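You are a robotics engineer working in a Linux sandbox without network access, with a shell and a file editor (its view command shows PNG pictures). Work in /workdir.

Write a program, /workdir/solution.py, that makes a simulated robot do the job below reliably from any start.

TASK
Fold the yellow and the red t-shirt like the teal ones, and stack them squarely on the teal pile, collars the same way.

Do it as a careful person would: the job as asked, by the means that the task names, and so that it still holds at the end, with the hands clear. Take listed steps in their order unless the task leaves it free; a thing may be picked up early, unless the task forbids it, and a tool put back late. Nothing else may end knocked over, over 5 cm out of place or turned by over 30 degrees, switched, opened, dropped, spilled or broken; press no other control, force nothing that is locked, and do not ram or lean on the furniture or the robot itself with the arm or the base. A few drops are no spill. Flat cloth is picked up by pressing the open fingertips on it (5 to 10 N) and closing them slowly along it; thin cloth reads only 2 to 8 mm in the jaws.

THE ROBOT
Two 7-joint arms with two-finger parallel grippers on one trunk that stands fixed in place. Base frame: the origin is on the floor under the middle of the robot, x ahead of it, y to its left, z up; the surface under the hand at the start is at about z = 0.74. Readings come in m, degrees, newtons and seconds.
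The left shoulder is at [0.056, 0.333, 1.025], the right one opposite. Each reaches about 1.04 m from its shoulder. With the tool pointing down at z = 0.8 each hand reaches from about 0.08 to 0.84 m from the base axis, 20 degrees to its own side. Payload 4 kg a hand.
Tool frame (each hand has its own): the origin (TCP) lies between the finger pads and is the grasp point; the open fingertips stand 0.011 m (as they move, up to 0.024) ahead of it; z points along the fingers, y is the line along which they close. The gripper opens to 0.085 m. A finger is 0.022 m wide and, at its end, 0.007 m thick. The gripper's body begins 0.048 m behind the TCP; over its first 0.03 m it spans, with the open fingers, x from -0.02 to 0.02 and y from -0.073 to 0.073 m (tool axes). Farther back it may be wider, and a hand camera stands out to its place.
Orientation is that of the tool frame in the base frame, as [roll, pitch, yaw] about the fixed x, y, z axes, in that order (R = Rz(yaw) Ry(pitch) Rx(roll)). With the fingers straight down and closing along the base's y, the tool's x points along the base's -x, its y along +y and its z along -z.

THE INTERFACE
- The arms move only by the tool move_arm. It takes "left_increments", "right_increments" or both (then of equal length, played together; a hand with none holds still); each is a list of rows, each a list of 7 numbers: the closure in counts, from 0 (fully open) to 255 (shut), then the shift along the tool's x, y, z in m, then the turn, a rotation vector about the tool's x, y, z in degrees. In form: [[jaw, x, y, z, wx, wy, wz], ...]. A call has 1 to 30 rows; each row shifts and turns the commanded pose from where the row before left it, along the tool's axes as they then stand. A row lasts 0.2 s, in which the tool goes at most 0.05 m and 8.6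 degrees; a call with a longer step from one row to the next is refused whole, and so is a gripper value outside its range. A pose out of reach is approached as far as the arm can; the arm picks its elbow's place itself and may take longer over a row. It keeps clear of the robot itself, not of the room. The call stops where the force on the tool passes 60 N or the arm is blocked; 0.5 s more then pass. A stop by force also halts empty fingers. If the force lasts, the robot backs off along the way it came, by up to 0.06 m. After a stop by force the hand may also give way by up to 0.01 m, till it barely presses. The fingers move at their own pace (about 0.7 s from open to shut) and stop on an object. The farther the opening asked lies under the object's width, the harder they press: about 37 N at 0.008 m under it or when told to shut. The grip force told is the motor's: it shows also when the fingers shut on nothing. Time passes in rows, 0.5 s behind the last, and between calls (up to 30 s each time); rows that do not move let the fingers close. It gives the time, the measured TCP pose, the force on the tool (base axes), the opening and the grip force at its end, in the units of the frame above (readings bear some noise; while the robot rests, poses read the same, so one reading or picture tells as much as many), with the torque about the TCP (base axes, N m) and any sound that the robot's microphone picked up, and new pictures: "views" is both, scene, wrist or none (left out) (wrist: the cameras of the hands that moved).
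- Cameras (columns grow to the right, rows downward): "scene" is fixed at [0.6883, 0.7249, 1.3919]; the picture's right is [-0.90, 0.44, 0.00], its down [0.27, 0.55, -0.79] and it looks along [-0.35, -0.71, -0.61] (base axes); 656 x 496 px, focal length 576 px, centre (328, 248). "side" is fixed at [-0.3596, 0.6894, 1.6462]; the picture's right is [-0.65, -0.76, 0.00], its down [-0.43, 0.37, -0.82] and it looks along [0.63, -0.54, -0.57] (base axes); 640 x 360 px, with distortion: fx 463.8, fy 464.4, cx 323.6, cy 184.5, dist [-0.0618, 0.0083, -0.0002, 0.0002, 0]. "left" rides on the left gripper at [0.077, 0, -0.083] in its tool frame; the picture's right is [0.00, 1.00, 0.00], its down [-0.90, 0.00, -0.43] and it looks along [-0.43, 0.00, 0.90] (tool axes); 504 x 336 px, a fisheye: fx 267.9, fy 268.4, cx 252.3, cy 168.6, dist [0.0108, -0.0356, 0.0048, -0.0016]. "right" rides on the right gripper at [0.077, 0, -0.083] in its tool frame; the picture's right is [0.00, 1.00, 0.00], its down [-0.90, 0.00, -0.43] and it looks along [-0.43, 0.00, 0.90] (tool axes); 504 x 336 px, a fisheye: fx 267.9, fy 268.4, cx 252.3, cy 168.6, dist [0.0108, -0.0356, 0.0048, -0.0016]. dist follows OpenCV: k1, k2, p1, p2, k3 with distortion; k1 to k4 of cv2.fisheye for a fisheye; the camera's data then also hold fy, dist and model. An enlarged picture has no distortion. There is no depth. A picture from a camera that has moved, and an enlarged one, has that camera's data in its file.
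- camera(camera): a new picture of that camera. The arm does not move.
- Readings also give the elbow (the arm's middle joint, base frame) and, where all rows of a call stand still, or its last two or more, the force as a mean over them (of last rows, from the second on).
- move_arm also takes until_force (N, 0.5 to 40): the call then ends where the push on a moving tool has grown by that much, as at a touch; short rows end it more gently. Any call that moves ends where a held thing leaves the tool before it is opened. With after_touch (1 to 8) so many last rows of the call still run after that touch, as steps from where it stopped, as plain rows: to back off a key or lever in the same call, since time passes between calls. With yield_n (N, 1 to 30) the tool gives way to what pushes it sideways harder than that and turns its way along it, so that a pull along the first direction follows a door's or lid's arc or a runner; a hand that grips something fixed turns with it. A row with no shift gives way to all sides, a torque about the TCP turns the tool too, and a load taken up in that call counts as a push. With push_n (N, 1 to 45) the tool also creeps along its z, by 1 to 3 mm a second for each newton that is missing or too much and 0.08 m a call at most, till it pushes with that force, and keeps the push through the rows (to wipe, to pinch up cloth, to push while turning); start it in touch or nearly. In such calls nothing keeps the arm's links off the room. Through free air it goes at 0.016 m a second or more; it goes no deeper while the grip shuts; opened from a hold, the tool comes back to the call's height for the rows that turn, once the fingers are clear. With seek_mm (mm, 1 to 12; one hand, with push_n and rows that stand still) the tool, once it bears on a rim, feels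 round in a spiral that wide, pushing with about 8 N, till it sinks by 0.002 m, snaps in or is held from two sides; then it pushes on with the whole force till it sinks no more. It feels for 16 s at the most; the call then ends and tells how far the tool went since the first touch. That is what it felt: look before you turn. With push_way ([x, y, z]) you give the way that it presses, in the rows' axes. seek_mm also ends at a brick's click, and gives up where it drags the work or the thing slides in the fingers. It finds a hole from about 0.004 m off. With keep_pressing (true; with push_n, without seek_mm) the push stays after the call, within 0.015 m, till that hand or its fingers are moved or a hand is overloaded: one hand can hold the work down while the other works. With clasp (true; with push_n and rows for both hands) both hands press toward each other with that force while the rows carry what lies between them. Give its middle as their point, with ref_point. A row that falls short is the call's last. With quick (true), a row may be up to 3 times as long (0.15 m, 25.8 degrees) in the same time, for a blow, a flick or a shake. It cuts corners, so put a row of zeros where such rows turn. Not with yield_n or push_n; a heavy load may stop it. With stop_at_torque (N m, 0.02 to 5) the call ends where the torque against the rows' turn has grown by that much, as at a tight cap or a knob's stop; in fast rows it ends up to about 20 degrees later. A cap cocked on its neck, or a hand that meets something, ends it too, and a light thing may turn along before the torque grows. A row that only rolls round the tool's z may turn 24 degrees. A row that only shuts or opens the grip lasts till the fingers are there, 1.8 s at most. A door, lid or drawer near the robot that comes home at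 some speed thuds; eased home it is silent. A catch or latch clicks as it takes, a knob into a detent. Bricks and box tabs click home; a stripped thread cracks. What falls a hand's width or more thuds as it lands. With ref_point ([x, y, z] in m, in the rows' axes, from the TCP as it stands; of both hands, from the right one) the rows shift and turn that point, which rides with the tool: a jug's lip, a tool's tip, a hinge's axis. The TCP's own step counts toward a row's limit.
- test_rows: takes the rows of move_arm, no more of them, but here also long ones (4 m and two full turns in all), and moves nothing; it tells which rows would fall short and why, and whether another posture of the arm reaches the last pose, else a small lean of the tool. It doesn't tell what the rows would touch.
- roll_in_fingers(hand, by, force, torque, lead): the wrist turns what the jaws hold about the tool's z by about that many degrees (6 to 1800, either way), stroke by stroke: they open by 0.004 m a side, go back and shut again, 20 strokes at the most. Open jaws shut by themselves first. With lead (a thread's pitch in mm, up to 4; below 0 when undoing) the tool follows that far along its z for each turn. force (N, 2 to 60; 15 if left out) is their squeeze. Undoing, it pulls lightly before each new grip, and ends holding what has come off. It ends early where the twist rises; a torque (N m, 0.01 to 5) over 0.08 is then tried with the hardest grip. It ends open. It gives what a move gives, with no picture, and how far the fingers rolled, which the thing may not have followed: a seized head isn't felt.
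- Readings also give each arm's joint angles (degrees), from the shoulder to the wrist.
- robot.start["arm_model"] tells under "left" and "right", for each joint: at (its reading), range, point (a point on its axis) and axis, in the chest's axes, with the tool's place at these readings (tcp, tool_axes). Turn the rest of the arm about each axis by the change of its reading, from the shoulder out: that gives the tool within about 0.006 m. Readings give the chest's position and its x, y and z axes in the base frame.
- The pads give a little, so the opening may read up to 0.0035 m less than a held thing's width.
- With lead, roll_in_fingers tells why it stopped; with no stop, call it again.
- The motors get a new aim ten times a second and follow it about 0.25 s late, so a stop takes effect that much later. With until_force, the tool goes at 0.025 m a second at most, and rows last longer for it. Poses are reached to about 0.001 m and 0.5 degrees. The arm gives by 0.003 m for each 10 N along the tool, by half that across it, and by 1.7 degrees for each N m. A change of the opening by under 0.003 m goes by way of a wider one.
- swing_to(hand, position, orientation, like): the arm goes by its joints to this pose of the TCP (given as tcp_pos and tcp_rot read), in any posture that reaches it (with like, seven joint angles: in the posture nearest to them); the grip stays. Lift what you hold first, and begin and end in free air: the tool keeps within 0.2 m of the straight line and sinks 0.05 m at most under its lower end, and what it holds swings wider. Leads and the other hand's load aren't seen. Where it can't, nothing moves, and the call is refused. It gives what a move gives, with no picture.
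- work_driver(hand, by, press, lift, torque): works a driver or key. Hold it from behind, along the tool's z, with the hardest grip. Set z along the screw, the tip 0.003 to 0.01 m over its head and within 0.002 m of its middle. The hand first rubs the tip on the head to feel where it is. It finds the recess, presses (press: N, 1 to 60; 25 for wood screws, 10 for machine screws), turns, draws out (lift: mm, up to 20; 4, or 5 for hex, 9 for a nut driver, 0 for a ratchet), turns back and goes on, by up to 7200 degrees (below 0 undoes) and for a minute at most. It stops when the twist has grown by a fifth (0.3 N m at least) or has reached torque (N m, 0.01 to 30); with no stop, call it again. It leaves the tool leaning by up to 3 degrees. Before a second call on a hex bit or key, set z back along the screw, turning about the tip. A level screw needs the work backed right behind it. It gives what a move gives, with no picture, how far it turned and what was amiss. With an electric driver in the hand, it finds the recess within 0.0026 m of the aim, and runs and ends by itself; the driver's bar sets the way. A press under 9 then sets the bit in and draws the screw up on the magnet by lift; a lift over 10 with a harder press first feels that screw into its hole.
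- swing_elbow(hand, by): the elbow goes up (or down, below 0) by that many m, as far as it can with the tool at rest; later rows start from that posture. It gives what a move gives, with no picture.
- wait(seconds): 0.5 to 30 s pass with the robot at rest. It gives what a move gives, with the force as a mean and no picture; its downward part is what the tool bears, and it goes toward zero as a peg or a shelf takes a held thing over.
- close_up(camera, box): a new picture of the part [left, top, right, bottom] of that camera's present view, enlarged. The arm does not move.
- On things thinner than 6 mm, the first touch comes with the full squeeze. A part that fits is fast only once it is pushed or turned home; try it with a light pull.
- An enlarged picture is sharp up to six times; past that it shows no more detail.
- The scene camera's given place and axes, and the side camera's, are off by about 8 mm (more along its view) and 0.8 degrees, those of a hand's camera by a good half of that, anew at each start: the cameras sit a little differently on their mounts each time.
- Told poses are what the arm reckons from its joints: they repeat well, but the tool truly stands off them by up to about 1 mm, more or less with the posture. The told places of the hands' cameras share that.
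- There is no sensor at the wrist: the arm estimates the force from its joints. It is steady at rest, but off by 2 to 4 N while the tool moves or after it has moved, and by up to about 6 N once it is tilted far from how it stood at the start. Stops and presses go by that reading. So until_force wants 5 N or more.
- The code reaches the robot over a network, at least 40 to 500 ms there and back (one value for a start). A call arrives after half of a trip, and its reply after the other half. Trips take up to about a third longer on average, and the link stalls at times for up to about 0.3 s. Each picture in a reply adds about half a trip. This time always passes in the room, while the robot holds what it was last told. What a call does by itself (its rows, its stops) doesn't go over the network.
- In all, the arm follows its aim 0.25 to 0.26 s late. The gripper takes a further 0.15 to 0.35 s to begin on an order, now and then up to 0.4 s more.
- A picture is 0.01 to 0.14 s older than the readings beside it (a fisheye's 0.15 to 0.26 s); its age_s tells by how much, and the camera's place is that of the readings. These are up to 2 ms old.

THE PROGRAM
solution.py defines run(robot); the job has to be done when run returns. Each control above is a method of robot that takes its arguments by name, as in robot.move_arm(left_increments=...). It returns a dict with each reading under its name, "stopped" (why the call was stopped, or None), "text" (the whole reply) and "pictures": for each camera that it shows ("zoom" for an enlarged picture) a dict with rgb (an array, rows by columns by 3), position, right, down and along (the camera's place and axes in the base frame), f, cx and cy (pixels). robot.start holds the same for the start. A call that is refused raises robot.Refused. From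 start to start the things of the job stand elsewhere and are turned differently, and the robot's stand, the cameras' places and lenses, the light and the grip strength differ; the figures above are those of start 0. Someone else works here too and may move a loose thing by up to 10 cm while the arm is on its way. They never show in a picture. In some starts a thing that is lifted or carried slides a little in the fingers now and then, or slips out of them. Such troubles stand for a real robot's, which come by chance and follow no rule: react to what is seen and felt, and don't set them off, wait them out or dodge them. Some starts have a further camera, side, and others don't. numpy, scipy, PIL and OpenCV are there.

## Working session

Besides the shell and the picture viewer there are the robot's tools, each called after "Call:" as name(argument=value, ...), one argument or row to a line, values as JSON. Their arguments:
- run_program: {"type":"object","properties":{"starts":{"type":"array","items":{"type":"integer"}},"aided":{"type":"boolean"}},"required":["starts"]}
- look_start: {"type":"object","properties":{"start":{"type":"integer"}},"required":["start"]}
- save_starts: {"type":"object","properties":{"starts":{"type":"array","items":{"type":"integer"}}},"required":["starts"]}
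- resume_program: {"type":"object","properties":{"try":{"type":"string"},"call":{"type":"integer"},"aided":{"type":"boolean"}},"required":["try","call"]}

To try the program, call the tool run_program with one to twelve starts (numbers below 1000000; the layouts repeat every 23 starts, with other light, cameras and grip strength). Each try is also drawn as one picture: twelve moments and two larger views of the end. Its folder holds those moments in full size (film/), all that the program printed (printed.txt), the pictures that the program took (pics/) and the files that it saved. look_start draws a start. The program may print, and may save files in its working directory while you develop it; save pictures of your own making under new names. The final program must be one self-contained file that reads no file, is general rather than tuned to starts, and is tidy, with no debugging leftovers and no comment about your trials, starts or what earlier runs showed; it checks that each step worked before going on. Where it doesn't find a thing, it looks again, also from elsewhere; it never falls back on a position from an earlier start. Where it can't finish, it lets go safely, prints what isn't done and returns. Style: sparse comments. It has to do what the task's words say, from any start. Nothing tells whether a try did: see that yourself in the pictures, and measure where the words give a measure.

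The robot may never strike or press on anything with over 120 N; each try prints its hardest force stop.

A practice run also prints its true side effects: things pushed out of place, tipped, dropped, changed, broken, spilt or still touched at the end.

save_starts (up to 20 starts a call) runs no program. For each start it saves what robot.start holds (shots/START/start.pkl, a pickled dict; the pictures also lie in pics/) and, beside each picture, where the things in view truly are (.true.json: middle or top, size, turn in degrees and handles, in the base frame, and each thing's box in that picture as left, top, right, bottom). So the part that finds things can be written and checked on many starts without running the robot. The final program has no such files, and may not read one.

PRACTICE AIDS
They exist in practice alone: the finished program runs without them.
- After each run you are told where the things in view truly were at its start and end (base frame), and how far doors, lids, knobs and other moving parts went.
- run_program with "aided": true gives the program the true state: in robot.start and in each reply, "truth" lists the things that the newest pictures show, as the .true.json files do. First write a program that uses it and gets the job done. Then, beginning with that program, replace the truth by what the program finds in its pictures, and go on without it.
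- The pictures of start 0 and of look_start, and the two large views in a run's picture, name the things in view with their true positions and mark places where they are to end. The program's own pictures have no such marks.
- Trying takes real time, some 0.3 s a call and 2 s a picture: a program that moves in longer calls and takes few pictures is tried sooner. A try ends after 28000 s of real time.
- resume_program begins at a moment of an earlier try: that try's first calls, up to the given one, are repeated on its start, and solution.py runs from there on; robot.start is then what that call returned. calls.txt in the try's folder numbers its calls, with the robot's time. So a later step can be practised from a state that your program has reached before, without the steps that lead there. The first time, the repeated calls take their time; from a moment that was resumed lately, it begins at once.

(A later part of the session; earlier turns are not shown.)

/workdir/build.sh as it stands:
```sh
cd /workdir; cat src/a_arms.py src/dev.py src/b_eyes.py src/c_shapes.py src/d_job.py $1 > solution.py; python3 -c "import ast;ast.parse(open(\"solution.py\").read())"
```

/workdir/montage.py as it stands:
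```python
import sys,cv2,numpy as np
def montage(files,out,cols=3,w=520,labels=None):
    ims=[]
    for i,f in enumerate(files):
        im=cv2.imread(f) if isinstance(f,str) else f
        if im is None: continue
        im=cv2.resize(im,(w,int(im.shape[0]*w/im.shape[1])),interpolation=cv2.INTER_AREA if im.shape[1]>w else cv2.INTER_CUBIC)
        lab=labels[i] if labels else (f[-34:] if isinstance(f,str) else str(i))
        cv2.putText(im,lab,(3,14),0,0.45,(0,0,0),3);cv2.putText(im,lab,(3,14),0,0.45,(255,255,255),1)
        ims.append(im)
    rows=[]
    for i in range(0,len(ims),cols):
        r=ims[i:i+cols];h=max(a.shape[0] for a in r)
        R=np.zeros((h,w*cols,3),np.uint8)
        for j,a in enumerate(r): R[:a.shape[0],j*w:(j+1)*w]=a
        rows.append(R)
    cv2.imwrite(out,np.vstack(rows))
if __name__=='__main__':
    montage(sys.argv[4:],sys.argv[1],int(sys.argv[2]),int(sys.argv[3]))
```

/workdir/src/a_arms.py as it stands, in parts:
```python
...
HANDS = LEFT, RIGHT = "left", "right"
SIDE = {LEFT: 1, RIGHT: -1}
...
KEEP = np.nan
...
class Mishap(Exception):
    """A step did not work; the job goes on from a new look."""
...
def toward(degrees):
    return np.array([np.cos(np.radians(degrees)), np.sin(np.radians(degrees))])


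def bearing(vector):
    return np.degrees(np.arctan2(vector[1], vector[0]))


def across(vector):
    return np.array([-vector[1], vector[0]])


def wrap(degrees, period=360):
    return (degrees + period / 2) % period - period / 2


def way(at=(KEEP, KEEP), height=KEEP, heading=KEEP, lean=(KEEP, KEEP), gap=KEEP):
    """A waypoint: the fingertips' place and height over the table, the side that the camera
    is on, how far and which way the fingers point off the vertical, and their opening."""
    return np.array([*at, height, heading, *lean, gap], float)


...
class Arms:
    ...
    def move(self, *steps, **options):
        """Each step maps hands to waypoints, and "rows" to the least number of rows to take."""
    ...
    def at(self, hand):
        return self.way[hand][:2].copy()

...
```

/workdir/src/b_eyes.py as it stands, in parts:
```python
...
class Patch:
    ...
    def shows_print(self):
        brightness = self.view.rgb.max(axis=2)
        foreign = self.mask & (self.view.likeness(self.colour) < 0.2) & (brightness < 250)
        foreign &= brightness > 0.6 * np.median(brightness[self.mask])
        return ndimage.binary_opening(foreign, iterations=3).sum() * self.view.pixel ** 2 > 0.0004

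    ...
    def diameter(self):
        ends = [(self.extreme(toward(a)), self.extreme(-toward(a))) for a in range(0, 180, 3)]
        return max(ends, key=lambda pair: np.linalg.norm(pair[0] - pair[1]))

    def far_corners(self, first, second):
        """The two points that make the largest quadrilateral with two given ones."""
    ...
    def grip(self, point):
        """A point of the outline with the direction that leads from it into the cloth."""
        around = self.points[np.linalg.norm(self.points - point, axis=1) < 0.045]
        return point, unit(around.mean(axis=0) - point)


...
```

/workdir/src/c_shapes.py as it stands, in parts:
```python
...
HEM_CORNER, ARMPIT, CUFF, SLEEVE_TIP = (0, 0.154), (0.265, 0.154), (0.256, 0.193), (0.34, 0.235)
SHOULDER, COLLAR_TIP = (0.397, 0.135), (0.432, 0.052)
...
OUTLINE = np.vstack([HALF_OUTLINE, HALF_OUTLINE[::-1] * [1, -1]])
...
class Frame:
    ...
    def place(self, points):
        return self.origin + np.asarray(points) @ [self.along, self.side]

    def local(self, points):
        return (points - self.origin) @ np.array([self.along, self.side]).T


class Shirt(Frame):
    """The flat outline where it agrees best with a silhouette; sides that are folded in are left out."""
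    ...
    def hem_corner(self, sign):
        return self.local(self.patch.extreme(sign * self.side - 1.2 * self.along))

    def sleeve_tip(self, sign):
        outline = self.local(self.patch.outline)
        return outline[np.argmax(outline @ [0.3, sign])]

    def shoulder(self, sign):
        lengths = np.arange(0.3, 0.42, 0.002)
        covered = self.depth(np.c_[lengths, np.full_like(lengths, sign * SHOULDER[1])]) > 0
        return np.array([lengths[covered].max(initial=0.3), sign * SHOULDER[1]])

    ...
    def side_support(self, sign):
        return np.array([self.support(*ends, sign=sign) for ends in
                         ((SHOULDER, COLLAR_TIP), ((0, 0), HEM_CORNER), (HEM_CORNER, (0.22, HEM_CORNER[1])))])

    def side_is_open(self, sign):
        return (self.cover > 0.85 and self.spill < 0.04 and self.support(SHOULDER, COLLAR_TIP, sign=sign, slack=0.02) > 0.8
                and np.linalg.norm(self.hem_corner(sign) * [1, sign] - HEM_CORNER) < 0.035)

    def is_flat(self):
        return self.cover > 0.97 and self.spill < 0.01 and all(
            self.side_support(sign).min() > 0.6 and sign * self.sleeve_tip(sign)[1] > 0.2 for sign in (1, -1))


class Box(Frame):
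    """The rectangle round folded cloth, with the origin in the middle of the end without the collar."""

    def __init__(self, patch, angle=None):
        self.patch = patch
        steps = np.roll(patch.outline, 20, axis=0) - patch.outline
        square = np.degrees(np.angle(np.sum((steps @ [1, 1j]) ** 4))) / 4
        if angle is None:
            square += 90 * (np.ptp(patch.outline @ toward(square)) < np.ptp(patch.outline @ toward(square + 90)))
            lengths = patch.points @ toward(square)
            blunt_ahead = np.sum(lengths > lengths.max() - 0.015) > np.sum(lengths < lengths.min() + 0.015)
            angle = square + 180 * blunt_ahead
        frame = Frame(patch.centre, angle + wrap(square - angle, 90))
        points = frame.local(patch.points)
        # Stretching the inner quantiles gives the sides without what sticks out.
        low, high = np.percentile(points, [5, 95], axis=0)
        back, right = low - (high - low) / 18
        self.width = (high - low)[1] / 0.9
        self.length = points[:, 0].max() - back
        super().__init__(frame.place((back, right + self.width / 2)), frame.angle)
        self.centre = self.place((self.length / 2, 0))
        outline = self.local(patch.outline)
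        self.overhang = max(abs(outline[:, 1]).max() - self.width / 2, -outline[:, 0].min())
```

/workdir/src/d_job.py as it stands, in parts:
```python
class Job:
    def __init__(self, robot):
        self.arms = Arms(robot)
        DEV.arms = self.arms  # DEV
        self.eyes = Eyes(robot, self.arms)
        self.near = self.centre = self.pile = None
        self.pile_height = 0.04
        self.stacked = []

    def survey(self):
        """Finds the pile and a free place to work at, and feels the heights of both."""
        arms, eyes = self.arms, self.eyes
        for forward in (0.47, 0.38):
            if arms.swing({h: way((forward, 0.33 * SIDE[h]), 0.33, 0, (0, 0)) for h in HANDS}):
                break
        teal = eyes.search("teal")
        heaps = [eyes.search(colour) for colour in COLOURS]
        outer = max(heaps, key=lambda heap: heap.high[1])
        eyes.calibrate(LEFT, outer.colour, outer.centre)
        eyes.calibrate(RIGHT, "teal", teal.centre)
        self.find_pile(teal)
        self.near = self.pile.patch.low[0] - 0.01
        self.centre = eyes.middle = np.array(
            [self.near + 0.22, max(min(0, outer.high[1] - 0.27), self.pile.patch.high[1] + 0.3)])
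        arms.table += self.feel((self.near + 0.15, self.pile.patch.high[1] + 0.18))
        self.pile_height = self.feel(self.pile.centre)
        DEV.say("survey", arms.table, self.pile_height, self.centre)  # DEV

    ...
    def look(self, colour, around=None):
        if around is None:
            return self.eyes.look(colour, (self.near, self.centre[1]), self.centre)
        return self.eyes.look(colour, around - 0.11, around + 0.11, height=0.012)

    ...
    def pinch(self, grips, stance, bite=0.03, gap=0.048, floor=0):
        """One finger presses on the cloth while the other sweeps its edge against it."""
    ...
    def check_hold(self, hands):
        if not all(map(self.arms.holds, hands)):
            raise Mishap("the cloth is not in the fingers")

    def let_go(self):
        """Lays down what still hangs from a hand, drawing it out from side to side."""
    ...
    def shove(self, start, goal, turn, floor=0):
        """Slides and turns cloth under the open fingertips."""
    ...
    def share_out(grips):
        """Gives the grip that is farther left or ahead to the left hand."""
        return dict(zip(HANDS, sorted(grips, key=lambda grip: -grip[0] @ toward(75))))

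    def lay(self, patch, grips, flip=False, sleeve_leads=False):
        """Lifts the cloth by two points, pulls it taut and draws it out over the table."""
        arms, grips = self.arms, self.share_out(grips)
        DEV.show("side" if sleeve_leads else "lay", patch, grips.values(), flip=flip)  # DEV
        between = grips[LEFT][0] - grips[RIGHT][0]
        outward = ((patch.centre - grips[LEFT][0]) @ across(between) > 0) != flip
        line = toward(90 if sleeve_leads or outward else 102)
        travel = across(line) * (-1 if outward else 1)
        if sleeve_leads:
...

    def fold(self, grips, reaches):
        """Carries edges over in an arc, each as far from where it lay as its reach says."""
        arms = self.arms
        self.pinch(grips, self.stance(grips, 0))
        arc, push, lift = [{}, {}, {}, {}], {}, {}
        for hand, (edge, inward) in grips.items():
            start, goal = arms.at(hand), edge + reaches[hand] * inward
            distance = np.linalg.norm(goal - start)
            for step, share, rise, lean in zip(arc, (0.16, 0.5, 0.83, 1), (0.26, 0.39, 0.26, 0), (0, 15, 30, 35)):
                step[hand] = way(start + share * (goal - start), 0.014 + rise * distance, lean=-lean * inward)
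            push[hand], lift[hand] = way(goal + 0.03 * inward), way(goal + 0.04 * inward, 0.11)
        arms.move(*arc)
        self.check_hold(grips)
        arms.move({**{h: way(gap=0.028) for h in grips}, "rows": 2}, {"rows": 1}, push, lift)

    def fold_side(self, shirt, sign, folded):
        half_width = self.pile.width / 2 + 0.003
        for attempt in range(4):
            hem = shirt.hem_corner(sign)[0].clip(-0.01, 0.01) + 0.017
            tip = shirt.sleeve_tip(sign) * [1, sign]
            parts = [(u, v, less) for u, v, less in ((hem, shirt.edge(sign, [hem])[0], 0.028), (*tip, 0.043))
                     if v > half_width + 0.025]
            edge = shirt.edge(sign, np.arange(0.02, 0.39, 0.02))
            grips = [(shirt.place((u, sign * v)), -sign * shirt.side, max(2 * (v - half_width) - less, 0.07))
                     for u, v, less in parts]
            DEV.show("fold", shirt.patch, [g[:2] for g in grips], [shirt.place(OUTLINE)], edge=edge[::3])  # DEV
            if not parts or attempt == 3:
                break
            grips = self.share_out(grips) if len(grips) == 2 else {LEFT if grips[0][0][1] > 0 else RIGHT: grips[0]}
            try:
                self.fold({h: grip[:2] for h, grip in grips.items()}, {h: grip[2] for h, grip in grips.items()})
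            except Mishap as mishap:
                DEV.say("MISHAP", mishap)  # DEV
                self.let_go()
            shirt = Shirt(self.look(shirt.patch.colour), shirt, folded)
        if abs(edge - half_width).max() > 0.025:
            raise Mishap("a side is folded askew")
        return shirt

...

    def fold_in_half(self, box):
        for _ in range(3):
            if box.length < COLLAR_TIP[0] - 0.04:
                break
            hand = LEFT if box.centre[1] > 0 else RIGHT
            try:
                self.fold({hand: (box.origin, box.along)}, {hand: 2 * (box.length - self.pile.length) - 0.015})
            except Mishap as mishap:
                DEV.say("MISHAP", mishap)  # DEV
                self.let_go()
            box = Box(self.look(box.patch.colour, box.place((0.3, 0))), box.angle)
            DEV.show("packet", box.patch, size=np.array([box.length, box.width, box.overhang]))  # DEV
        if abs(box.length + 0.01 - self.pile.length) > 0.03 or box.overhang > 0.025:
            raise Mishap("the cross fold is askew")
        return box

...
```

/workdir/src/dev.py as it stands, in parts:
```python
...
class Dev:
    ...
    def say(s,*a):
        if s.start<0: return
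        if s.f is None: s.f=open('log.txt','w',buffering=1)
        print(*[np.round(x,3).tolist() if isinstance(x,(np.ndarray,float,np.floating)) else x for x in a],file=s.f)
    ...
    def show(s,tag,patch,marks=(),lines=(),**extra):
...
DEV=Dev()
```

View /workdir/tmp/m.png

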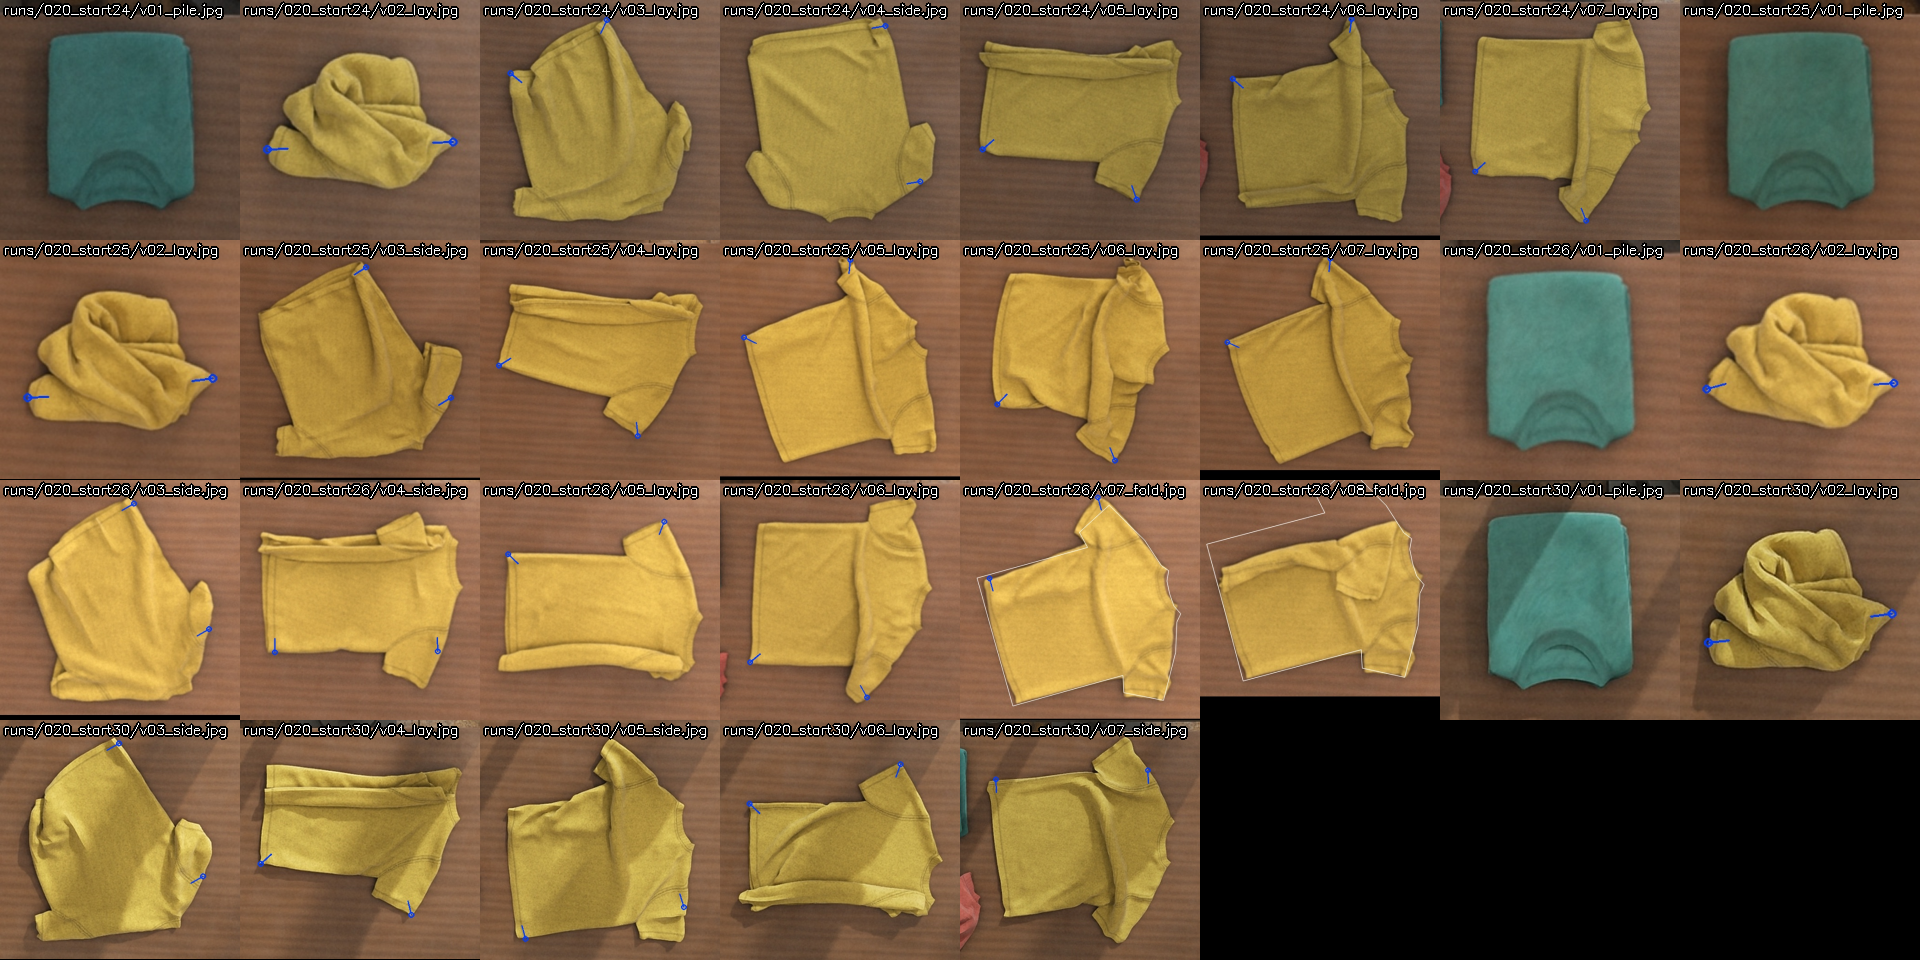

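```bash
cd /workdir && python3 montage.py tmp/m.png 3 500 runs/020_start26/v0[789]*.jpg runs/020_start26/v1*.jpg; sed -n '/v07_fold/,/v11_fold/p' runs/020_start26/log.txt | cut -c1-260; cat dev/off.py
```

```text
SHOW v07_fold yellow call 81 edge [0.146, 0.149, 0.152, 0.16, 0.224, 0.26, 0.183] top 0.764
  [82] n7 t=205.5 real=559 l [0.361 0.057 0.892] e[-2  0  1] w48.0 F[2 1 0] q[ 32  25 -14 107   7  48  26] r [ 0.551 -0.192  0.89 ] e[ 0  1 -1] w48.0 F[-1  2  2] q[-21  66 -86  86  66  88  42]
  [83] swing t=209.0 right [2.0, 37.0, -24.0, 87.0, 16.0, 60.0, 76.0] [1.0, 38.0, -24.0, 86.0, 17.0, 60.0, 77.0] None
  [84] n13 t=212.2 real=573 l [0.384 0.063 0.766] e[0 0 3] w3.6 F[ 0 -2  8] q[ 33  40  -9 111  13  30  23] r [ 0.572 -0.188  0.766] e[0 0 3] w2.4 F[-1  1  7] q[  4  51 -20  88  22  46  73]
  [85] n10 t=215.0 real=588 l [0.643 0.139 0.778] e[0 2 0] w3.6 F[-1  1  0] q[  7  79 -18  23   0 100  60] r [ 0.625 -0.174  0.778] e[-1 -1  1] w2.4 F[0 1 2] q[ 12  76 -19  28  17 102  85]
  [86] n7 t=217.2 real=599 l [0.678 0.15  0.879] e[0 1 0] w28.5 F[-2 -1  1] q[  5  69 -18  24  -1 100  61] r [ 0.661 -0.163  0.878] e[0 0 1] w28.5 F[0 2 2] q[ 11  67 -19  27  16 101  85]
  [87] n7 t=220.4 real=602 l [0.47  0.411 1.044] e[0 0 1] w28.5 F[0 0 0] q[-11  16   0  89   0  76  12] r [0.345 0.012 1.234] e[0 0 0] w85.2 F[1 2 0] q[122  26  96  70 -13  89 -33]
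  [88] swing t=227.3 right [33.0, 13.0, -46.0, 67.0, 35.0, 97.0, -72.0] [35.0, 13.0, -43.0, 66.0, 34.0, 96.0, -70.0] None
SHOW v08_fold yellow call 89 edge [0.096, 0.102, 0.104, 0.105, 0.094, 0.098, 0.1] top 0.773
  [90] n5 t=229.3 real=609 l [0.536 0.115 0.879] e[ 0  0 -2] w85.2 F[ 0 -1  1] q[ 22  38  -4  84   4  58 -28] r [ 0.604 -0.136  0.881] e[1 0 1] w85.2 F[-1  0  3] q[  3  49 -34  71  27  68 -37]
  [91] n14 t=232.8 real=624 l [0.419 0.116 0.861] e[0 2 1] w85.2 F[2 0 0] q[ 28  28  -4 108   2  44 -33] r [ 0.486 -0.136  0.861] e[0 1 0] w85.2 F[-1  1  2] q[  2  39 -35  97  27  54 -48]
  [92] n5 t=234.7 real=626 l [0.47  0.411 1.03 ] e[ 1  0 -1] w85.2 F[-1  0  0] q[-9 16  3 90 -1 74 13] r [0.345 0.011 1.234] e[0 0 0] w85.2 F[1 1 1] q[ 34  13 -44  67  34  96 -71]
SHOW v09_fold yellow call 93 edge [0.154, 0.154, 0.154, 0.152, 0.202, 0.231, 0.185] top 0.772
  [94] n7 t=239.0 real=630 l [0.72  0.189 0.891] e[1 1 0] w48.3 F[-1 -1  0] q[  8  60 -13  36  12  84  61] r [ 0.709 -0.13   0.891] e[0 0 0] w48.0 F[0 0 1] q[  3  74 -82  34  75  99  66]
  [95] swing t=242.8 right [13.0, 62.0, -17.0, 34.0, 15.0, 86.0, 80.0] [13.0, 62.0, -17.0, 34.0, 15.0, 86.0, 81.0] None
  [96] n13 t=246.0 real=648 l [0.699 0.183 0.767] e[ 1 -1  3] w2.4 F[1 0 4] q[  8  64 -12  54  12  64  58] r [ 0.69  -0.133  0.766] e[2 1 3] w2.1 F[1 2 6] q[ 11  64 -16  53  16  64  77]
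  [97] n8 t=249.6 real=680 l [0.482 0.134 0.777] e[ 0 -2  0] w2.4 F[1 0 0] q[ 76  51  48 128  35  -9  -6] r [ 0.614 -0.15   0.775] e[ 1  1 -1] w2.1 F[ 0 -1  2] q[ 33  46  18 116  23 -16  54]
  [98] n7 t=251.5 real=694 l [0.444 0.126 0.88 ] e[ 0 -1  1] w28.5 F[ 0  0 -1] q[ 84  29  47 129  36  12  -1] r [ 0.574 -0.16   0.878] e[ 0  0 -1] w27.9 F[1 1 2] q[ 30  28  13 120  28  -3  54]
  [99] n6 t=254.4 real=697 l [0.468 0.411 1.042] e[-2  0 -1] w28.5 F[0 1 0] q[ 22  18  45  90 -13  77  25] r [0.344 0.012 1.233] e[-1  1 -1] w85.2 F[1 1 1] q[116  14  70  70   6  88 -48]
SHOW v10_fold yellow call 100 edge [0.12, 0.127, 0.132, 0.131, 0.126, 0.129, 0.127] top 0.777
  [101] n7 t=258.4 real=702 l [0.579 0.226 0.891] e[-1 -1  0] w48.0 F[0 0 0] q[ 24  39  22  83 -15  62  76] r [ 0.67  -0.146  0.892] e[0 0 1] w48.0 F[0 1 2] q[  4  57 -37  51  31  79  73]
  [102] swing t=261.1 left [-2.0, 39.0, -23.0, 83.0, 16.0, 61.0, 51.0] [-1.0, 40.0, -22.0, 82.0, 15.0, 61.0, 52.0] None
  [103] n13 t=264.5 real=741 l [0.559 0.22  0.766] e[1 0 2] w2.4 F[1 1 4] q[  1  48 -18  93  20  42  47] r [ 0.651 -0.15   0.768] e[2 1 4] w2.4 F[2 1 8] q[  2  62 -33  66  34  61  68]
  [104] n6 t=268.0 real=771 l [0.503 0.206 0.776] e[-1  0  0] w2.4 F[2 0 0] q[ 66  51  49 132  32 -18   5] r [ 0.595 -0.166  0.775] e[ 0  0 -1] w2.4 F[1 0 3] q[ 40  47  32 120  43 -25  35]
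  [105] n7 t=270.7 real=784 l [0.466 0.195 0.88 ] e[ 0 -1  0] w27.6 F[1 0 1] q[ 77  29  53 133  34   4   9] r [ 0.556 -0.176  0.879] e[ 0  0 -1] w28.5 F[1 2 1] q[ 34  26  21 124  60  -9  25]
  [106] n6 t=274.6 real=787 l [0.468 0.41  1.044] e[-2 -1  1] w27.6 F[ 1 -1 -1] q[ 16  17  37  90 -10  76  22] r [0.346 0.012 1.234] e[1 1 0] w85.2 F[0 1 1] q[ 88  10  29  68  18  90 -58]
SHOW v11_fold yellow call 107 edge [0.116, 0.123, 0.126, 0.128, 0.128, 0.127, 0.122] top 0.772
import sys,glob,pickle,os
sys.path.insert(0,'/workdir')
exec(''.join(open('/workdir/src/'+f).read() for f in ('a_arms.py','dev.py','b_eyes.py','c_shapes.py')))
from montage import montage
def load(f,colour=None):
    d=pickle.load(open(f,'rb'));v=View(*d['view'])
    colour=colour or d.get('colour')
    if colour is None: return max([p for p in (v.find('yellow'),v.find('red')) if p],key=lambda p:p.area),d
    return v.find(colour),d
def draw(patch,lines=(),marks=(),crop=0.04):
    v=patch.view;im=v.rgb[...,::-1].copy();px=lambda p:tuple(int(round(q)) for q in ((np.array(p)-v.low)/v.pixel)[::-1])
    for l in lines: cv2.polylines(im,[np.array([px(p) for p in l])],True,(255,255,255),1,cv2.LINE_AA)
    for p in marks: cv2.circle(im,px(p),5,(255,60,0),2)
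    if crop:
        a,b=np.maximum(px(patch.low-crop),0),px(patch.high+crop);im=im[a[1]:b[1],a[0]:b[0]]
    return im
```

View /workdir/tmp/m.png

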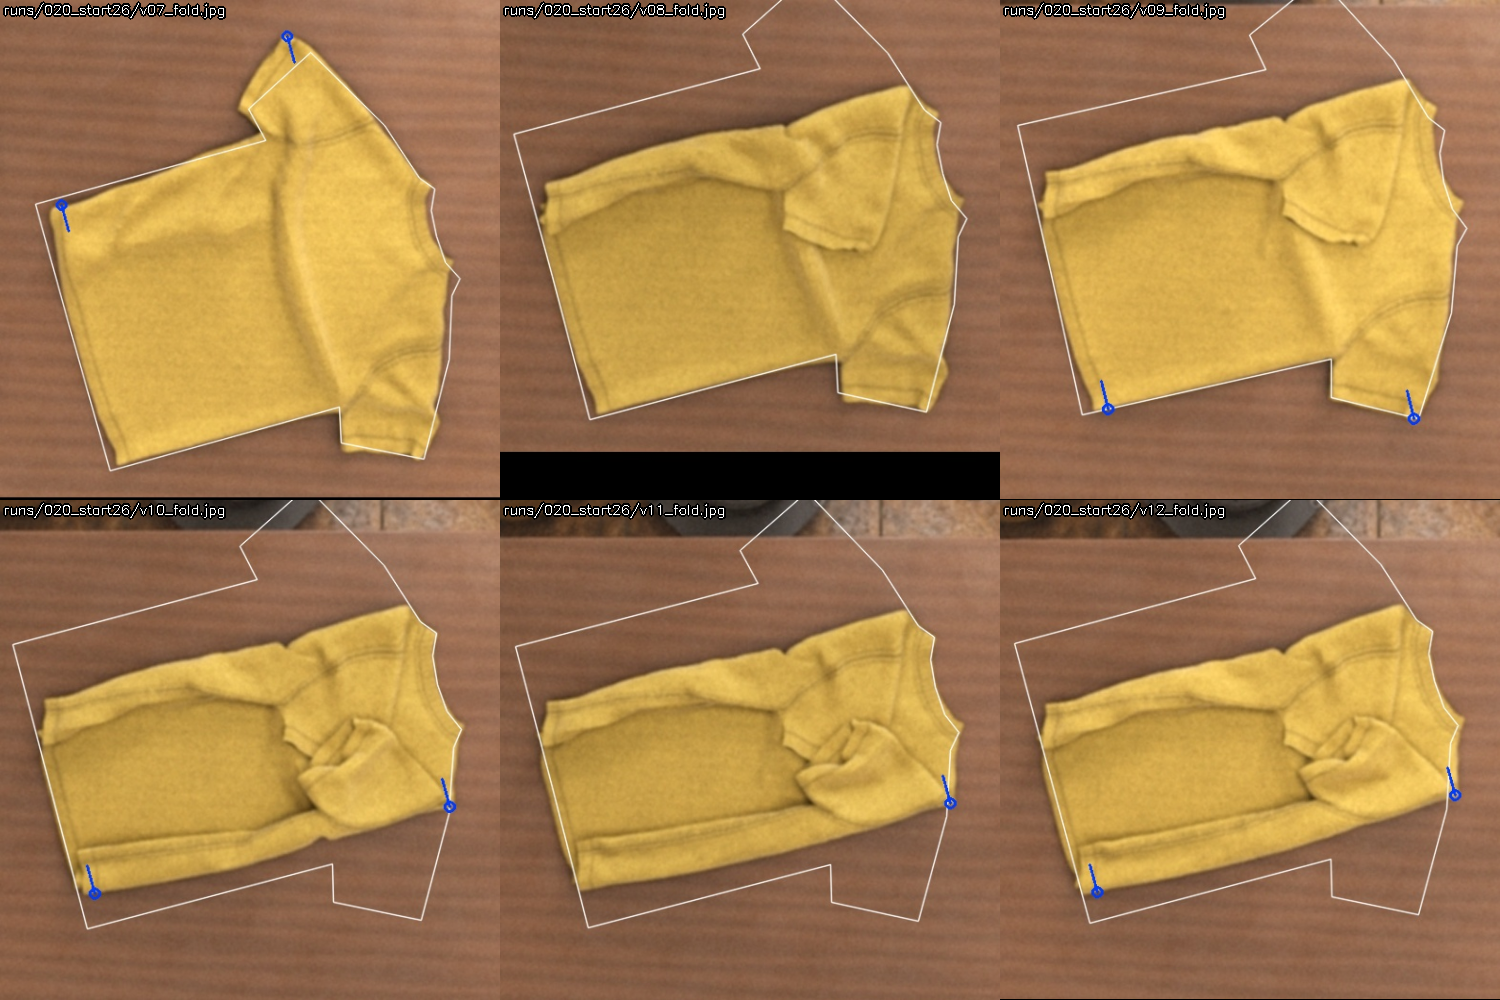

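```bash
cd /workdir
python3 - <<'E'
import re
p='src/d_job.py';s=open(p).read()
a=s.index('    def lay(self');b=s.index('    def fold(self')
s=s[:a]+'''    def lay(self, patch, grips, flip=False, depth=None, stretch=True):
        """Lifts the cloth by two points and draws it out over the table; depth is how far it will hang."""
        arms, grips = self.arms, self.share_out(grips)
        DEV.show("side" if depth else "lay", patch, grips.values(), flip=flip)  # DEV
        between = grips[LEFT][0] - grips[RIGHT][0]
        outward = ((patch.centre - grips[LEFT][0]) @ across(between) > 0) != flip
        line = toward(90 if depth or outward else 102)
        travel = across(line) * (-1 if outward else 1)
        if depth:
            end, hang = np.array([self.front + (depth if outward else 0.02), self.centre[1]]), depth + 0.03
        else:
            end, hang = self.centre + ([0.26, 0] if outward else [-0.14, -0.06]), 0.46
        turn = wrap(bearing(line) - bearing(between))
        stance = self.stance(grips, turn)
        self.pinch(grips, stance, 0.03 if depth else 0.035)

        def both(span, back, height, gap=KEEP):
            return {h: way(end - back * travel + SIDE[h] * span / 2 * line, height, stance[h][0] + turn,
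                           -SIDE[h] * line * np.linalg.norm(stance[h][1]), gap) for h in HANDS}

        span = np.linalg.norm(arms.at(LEFT) - arms.at(RIGHT))
        arms.move({h: way(height=0.09) for h in HANDS}, both(span - 0.015 * stretch, 0.75 * hang, hang))
        if stretch:
            arms.move(both(0.58, 0.75 * hang, hang), until_force=5)
            span = np.linalg.norm(arms.at(LEFT) - arms.at(RIGHT)) - 0.008
        self.check_hold(HANDS)
        DEV.say("span", span)  # DEV
        arms.move(both(span, hang + 0.01, hang), both(span, 0.035, 0.04), both(span, 0, 0.008))
        self.check_hold(HANDS)
        arms.move({**both(span, 0, 0.008, 0.045), "rows": 2}, {"rows": 1}, both(span, -0.01, 0.11))
        return arms.at(LEFT), arms.at(RIGHT)

    def lay_by_side(self, shirt, sign):
        hem = shirt.hem_corner(sign)[0] + 0.016
        edges = (hem, sign * shirt.edge(sign, [hem])[0]), shirt.shoulder(sign) + [-0.016, sign * 0.022]
        grips = [(shirt.place(edge), -sign * shirt.side) for edge in edges]
        return self.lay(shirt.patch, grips, shirt.patch.shows_print(), SHOULDER[1] + SLEEVE_TIP[1])

    def lay_by_fold(self, shirt, sign):
        grips = [(shirt.place((u, sign * shirt.edge(sign, [u])[0])), -sign * shirt.side) for u in (0.022, 0.388)]
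        self.lay(shirt.patch, grips, depth=self.pile.width / 2 + SLEEVE_TIP[1], stretch=False)

    def open_further(self, patch, held):
        if held:
            corners = patch.far_corners(*held)
            if np.linalg.norm(held[0] - held[1]) > 0.43:
                # Held by opposite corners, the cloth lies doubled; two neighbouring ones open it.
                corners = max(zip(held, corners), key=lambda pair: abs((pair[1] - pair[0])[0]))
            if np.linalg.norm(corners[0] - corners[1]) > 0.15:
                return self.lay(patch, map(patch.grip, corners))
        ends = patch.diameter()
        askew = wrap(90 - bearing(ends[0] - ends[1]), 180)
        if abs(askew) > 50 or np.linalg.norm(patch.centre - self.centre) > 0.1:
            return self.shove(patch.centre, self.centre, askew)
        return self.lay(patch, map(patch.grip, ends))

    def spread(self, colour):
        """Lays the shirt face down and crosswise; returns it with the side whose sleeve lies flat."""
        held, by_side = None, False
        for _ in range(7):
            shirt = Shirt(self.look(colour))
            DEV.say("fit", shirt.angle, shirt.cover, shirt.spill, *[x for g in (1, -1) for x in (shirt.side_support(g), shirt.sleeve_tip(g))])  # DEV
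            sides = [sign for sign in (1, -1) if shirt.side_is_open(sign)]
            if by_side:
                free = -int(np.sign(shirt.local(held[0])[1]))
                if shirt.side_is_flat(free) and not shirt.patch.shows_print():
                    return Shirt(shirt.patch, shirt, [-free]), free
            try:
                if sides:
                    held = self.lay_by_side(shirt, max(sides, key=lambda sign: shirt.side_support(sign).sum()))
                else:
                    held = self.open_further(shirt.patch, held)
                by_side = bool(sides)
            except Mishap as mishap:
                DEV.say("MISHAP", mishap)  # DEV
                by_side = False
                if max(self.arms.way[h][2] for h in HANDS) > 0.17:
                    held = None
                self.let_go()
        raise Mishap("it does not come to lie flat")

'''+s[b:]
a=s.index('    def fold_side(self');b=s.index('    def fold_in_half')
s=s[:a]+'''    def fold_side(self, shirt, sign):
        half_width = self.pile.width / 2
        for attempt in range(4):
            hem = shirt.hem_corner(sign)[0].clip(-0.01, 0.01) + 0.017
            parts = (hem, shirt.edge(sign, [hem])[0], 0.02), (*shirt.sleeve_tip(sign) * [1, sign], 0.043)
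            grips = [(shirt.place((u, sign * v)), -sign * shirt.side, 2 * (v - half_width) - less)
                     for u, v, less in parts if v > half_width + 0.035]
            edge = shirt.edge(sign, np.arange(0.02, 0.39, 0.02))
            DEV.show("fold", shirt.patch, [g[:2] for g in grips], [shirt.place(OUTLINE)], edge=edge[::3], other=shirt.edge(-sign, np.arange(0.02, 0.39, 0.06)))  # DEV
            if not grips or attempt == 3:
                break
            grips = self.share_out(grips) if len(grips) == 2 else {LEFT if grips[0][0][1] > 0 else RIGHT: grips[0]}
            try:
                self.fold({h: grip[:2] for h, grip in grips.items()}, {h: grip[2] for h, grip in grips.items()})
            except Mishap as mishap:
                DEV.say("MISHAP", mishap)  # DEV
                self.let_go()
            shirt = Shirt(self.look(shirt.patch.colour), shirt, [1, -1])
        if abs(edge - half_width).max() > 0.03:
            raise Mishap("a side is folded askew")
        return shirt

    def fold_sides(self, shirt, sign):
        """The sleeve that was held lies tucked under; it falls free when the first fold is lifted."""
        self.lay_by_fold(self.fold_side(shirt, sign), sign)
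        shirt = Shirt(self.look(shirt.patch.colour), folded=[sign])
        DEV.say("fit", shirt.angle, shirt.cover, shirt.spill, shirt.side_support(-sign), shirt.sleeve_tip(-sign), shirt.side_is_flat(-sign))  # DEV
        shirt = self.fold_side(shirt, -sign)
        return Box(shirt.patch, shirt.angle)

'''+s[b:]
s=s.replace("self.near = self.centre = self.pile = None","self.near = self.front = self.centre = self.pile = None")
s=s.replace("""        self.centre = eyes.middle =""","""        self.front = max(self.near + 0.03, 0.3)
        self.centre = eyes.middle =""")
s=s.replace("(self.near, self.centre[1]), self.centre)","(self.front - 0.04, self.centre[1]), self.centre)")
open(p,'w').write(s)
p='src/c_shapes.py';s=open(p).read()
a=s.index('    def is_flat');b=s.index('class Box')
s=s[:a]+'''    def side_is_flat(self, sign):
        return (self.spill < 0.02 and self.side_support(sign)[1:].min() > 0.7
                and np.linalg.norm(self.sleeve_tip(sign) * [1, sign] - SLEEVE_TIP) < 0.025)


'''+s[b:]
open(p,'w').write(s)
E
sh build.sh
```

```text
(no output)
```

Call:
run_program(
  starts=[24,25,26,30,28,31],
  aided=true,
)

```text
start 24: the program ran to its end; ended at 184 s after 78 calls; force stops 0; side effects: none; picture: runs/021_start24/film.png
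truly, at the start (base frame, m): yellow t-shirt middle [0.526, 0.305, 0.766], its own corners (two of the hem, then the upper outer ends) [[0.541, 0.293, 0.741], [0.525, 0.358, 0.741], [0.515, 0.399, 0.745], [0.568, 0.215, 0.741]], the middle of its top edge [0.559, 0.415, 0.741], 24% lying open; red t-shirt middle [0.749, -0.368, 0.766], its own corners (two of the hem, then the upper outer ends) [[0.766, -0.359, 0.741], [0.7, -0.347, 0.741], [0.658, -0.34, 0.745], [0.848, -0.365, 0.741]], the middle of its top edge [0.661, -0.293, 0.741], 24% lying open; folded teal t-shirt middle [0.435, -0.385, 0.771], turned -89.0 degrees; folded teal t-shirt middle [0.445, -0.38, 0.75], turned -91.0 degrees
truly, at the end (base frame, m): yellow t-shirt middle [0.493, 0.034, 0.745], its own corners (two of the hem, then the upper outer ends) [[0.64, -0.171, 0.747], [0.349, -0.199, 0.748], [0.378, 0.105, 0.741], [0.71, 0.148, 0.746]], the middle of its top edge [0.467, 0.23, 0.742], 87% lying open; red t-shirt middle [0.749, -0.368, 0.766], its own corners (two of the hem, then the upper outer ends) [[0.766, -0.359, 0.741], [0.7, -0.347, 0.741], [0.658, -0.34, 0.745], [0.848, -0.365, 0.741]], the middle of its top edge [0.661, -0.293, 0.741], 24% lying open

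start 25: the program ran to its end; ended at 167 s after 64 calls; force stops 0; side effects: none; picture: runs/021_start25/film.png
truly, at the start (base frame, m): yellow t-shirt middle [0.634, 0.244, 0.766], its own corners (two of the hem, then the upper outer ends) [[0.653, 0.242, 0.741], [0.605, 0.288, 0.741], [0.574, 0.317, 0.745], [0.717, 0.19, 0.741]], the middle of its top edge [0.603, 0.354, 0.741], 24% lying open; red t-shirt middle [0.797, -0.461, 0.766], its own corners (two of the hem, then the upper outer ends) [[0.816, -0.467, 0.741], [0.778, -0.412, 0.741], [0.754, -0.377, 0.745], [0.868, -0.53, 0.741]], the middle of its top edge [0.79, -0.347, 0.741], 24% lying open; folded teal t-shirt middle [0.485, -0.484, 0.771], turned -89.0 degrees; folded teal t-shirt middle [0.495, -0.48, 0.75], turned -91.0 degrees
truly, at the end (base frame, m): yellow t-shirt middle [0.538, 0.005, 0.744], its own corners (two of the hem, then the upper outer ends) [[0.658, -0.218, 0.742], [0.387, -0.217, 0.751], [0.429, 0.125, 0.741], [0.772, 0.111, 0.748]], the middle of its top edge [0.528, 0.203, 0.742], 89% lying open; red t-shirt middle [0.797, -0.461, 0.766], its own corners (two of the hem, then the upper outer ends) [[0.816, -0.467, 0.741], [0.778, -0.412, 0.741], [0.754, -0.377, 0.745], [0.868, -0.53, 0.741]], the middle of its top edge [0.79, -0.347, 0.741], 24% lying open

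start 26: the program ran to its end; ended at 181 s after 73 calls; force stops 0; side effects: none; picture: runs/021_start26/film.png
truly, at the start (base frame, m): yellow t-shirt middle [0.482, 0.319, 0.766], its own corners (two of the hem, then the upper outer ends) [[0.497, 0.307, 0.741], [0.481, 0.372, 0.741], [0.471, 0.413, 0.745], [0.525, 0.229, 0.741]], the middle of its top edge [0.515, 0.429, 0.741], 24% lying open; red t-shirt middle [0.756, -0.397, 0.766], its own corners (two of the hem, then the upper outer ends) [[0.775, -0.398, 0.741], [0.725, -0.354, 0.741], [0.693, -0.326, 0.745], [0.841, -0.447, 0.741]], the middle of its top edge [0.72, -0.288, 0.741], 24% lying open; folded teal t-shirt middle [0.435, -0.385, 0.771], turned -89.0 degrees; folded teal t-shirt middle [0.445, -0.381, 0.75], turned -91.0 degrees
truly, at the end (base frame, m): yellow t-shirt middle [0.488, 0.039, 0.744], its own corners (two of the hem, then the upper outer ends) [[0.629, -0.176, 0.742], [0.338, -0.199, 0.742], [0.416, 0.122, 0.741], [0.709, 0.156, 0.75]], the middle of its top edge [0.459, 0.237, 0.742], 86% lying open; red t-shirt middle [0.756, -0.397, 0.766], its own corners (two of the hem, then the upper outer ends) [[0.775, -0.398, 0.741], [0.725, -0.354, 0.741], [0.693, -0.326, 0.745], [0.841, -0.447, 0.741]], the middle of its top edge [0.72, -0.288, 0.741], 24% lying open

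start 30: the program ran to its end; ended at 251 s after 91 calls; force stops 0; side effects: none; picture: runs/021_start30/film.png
truly, at the start (base frame, m): yellow t-shirt middle [0.394, 0.291, 0.766], its own corners (two of the hem, then the upper outer ends) [[0.413, 0.287, 0.741], [0.371, 0.339, 0.741], [0.344, 0.372, 0.745], [0.47, 0.228, 0.741]], the middle of its top edge [0.378, 0.405, 0.741], 24% lying open; red t-shirt middle [0.64, -0.368, 0.766], its own corners (two of the hem, then the upper outer ends) [[0.658, -0.362, 0.741], [0.595, -0.34, 0.741], [0.555, -0.327, 0.745], [0.738, -0.381, 0.741]], the middle of its top edge [0.565, -0.281, 0.741], 24% lying open; folded teal t-shirt middle [0.335, -0.385, 0.771], turned -89.0 degrees
truly, at the end (base frame, m): yellow t-shirt middle [0.445, 0.039, 0.744], its own corners (two of the hem, then the upper outer ends) [[0.538, -0.177, 0.742], [0.303, -0.179, 0.741], [0.37, 0.166, 0.741], [0.674, 0.13, 0.749]], the middle of its top edge [0.436, 0.23, 0.742], 85% lying open; red t-shirt middle [0.64, -0.368, 0.766], its own corners (two of the hem, then the upper outer ends) [[0.658, -0.362, 0.741], [0.595, -0.34, 0.741], [0.555, -0.327, 0.745], [0.738, -0.381, 0.741]], the middle of its top edge [0.565, -0.281, 0.741], 24% lying open; folded teal t-shirt middle [0.335, -0.385, 0.771], turned -89.0 degrees; folded teal t-shirt middle [0.345, -0.381, 0.75], turned -91.0 degrees

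start 28: the program ran to its end; ended at 135 s after 54 calls; force stops 0; side effects: none; picture: runs/021_start28/film.png
truly, at the start (base frame, m): yellow t-shirt middle [0.535, 0.3, 0.766], its own corners (two of the hem, then the upper outer ends) [[0.552, 0.293, 0.741], [0.52, 0.351, 0.741], [0.498, 0.388, 0.745], [0.599, 0.225, 0.741]], the middle of its top edge [0.537, 0.415, 0.741], 24% lying open; red t-shirt middle [0.747, -0.413, 0.766], its own corners (two of the hem, then the upper outer ends) [[0.765, -0.409, 0.741], [0.706, -0.378, 0.741], [0.669, -0.359, 0.745], [0.842, -0.44, 0.741]], the middle of its top edge [0.686, -0.315, 0.741], 24% lying open; folded teal t-shirt middle [0.435, -0.385, 0.771], turned -89.0 degrees; folded teal t-shirt middle [0.445, -0.38, 0.75], turned -91.0 degrees
truly, at the end (base frame, m): yellow t-shirt middle [0.492, 0.053, 0.745], its own corners (two of the hem, then the upper outer ends) [[0.579, -0.158, 0.742], [0.336, -0.171, 0.742], [0.405, 0.151, 0.741], [0.715, 0.138, 0.741]], the middle of its top edge [0.489, 0.247, 0.742], 84% lying open; red t-shirt middle [0.747, -0.413, 0.766], its own corners (two of the hem, then the upper outer ends) [[0.765, -0.409, 0.741], [0.706, -0.378, 0.741], [0.669, -0.359, 0.745], [0.842, -0.44, 0.741]], the middle of its top edge [0.686, -0.315, 0.741], 24% lying open

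start 31: the program ran to its end; ended at 152 s after 62 calls; force stops 0; side effects: none; picture: runs/021_start31/film.png
truly, at the start (base frame, m): yellow t-shirt middle [0.464, 0.407, 0.766], its own corners (two of the hem, then the upper outer ends) [[0.483, 0.406, 0.741], [0.432, 0.449, 0.741], [0.399, 0.475, 0.745], [0.551, 0.36, 0.741]], the middle of its top edge [0.424, 0.514, 0.741], 24% lying open; red t-shirt middle [0.694, -0.265, 0.766], its own corners (two of the hem, then the upper outer ends) [[0.713, -0.262, 0.741], [0.656, -0.227, 0.741], [0.619, -0.206, 0.745], [0.787, -0.298, 0.741]], the middle of its top edge [0.64, -0.163, 0.741], 24% lying open; folded teal t-shirt middle [0.385, -0.335, 0.771], turned -89.0 degrees; folded teal t-shirt middle [0.395, -0.33, 0.75], turned -91.0 degrees
truly, at the end (base frame, m): yellow t-shirt middle [0.442, 0.062, 0.745], its own corners (two of the hem, then the upper outer ends) [[0.565, -0.17, 0.749], [0.293, -0.152, 0.755], [0.328, 0.16, 0.741], [0.677, 0.159, 0.742]], the middle of its top edge [0.444, 0.262, 0.742], 88% lying open; red t-shirt middle [0.694, -0.265, 0.766], its own corners (two of the hem, then the upper outer ends) [[0.713, -0.262, 0.741], [0.656, -0.227, 0.741], [0.619, -0.206, 0.745], [0.787, -0.298, 0.741]], the middle of its top edge [0.639, -0.163, 0.741], 24% lying open
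```

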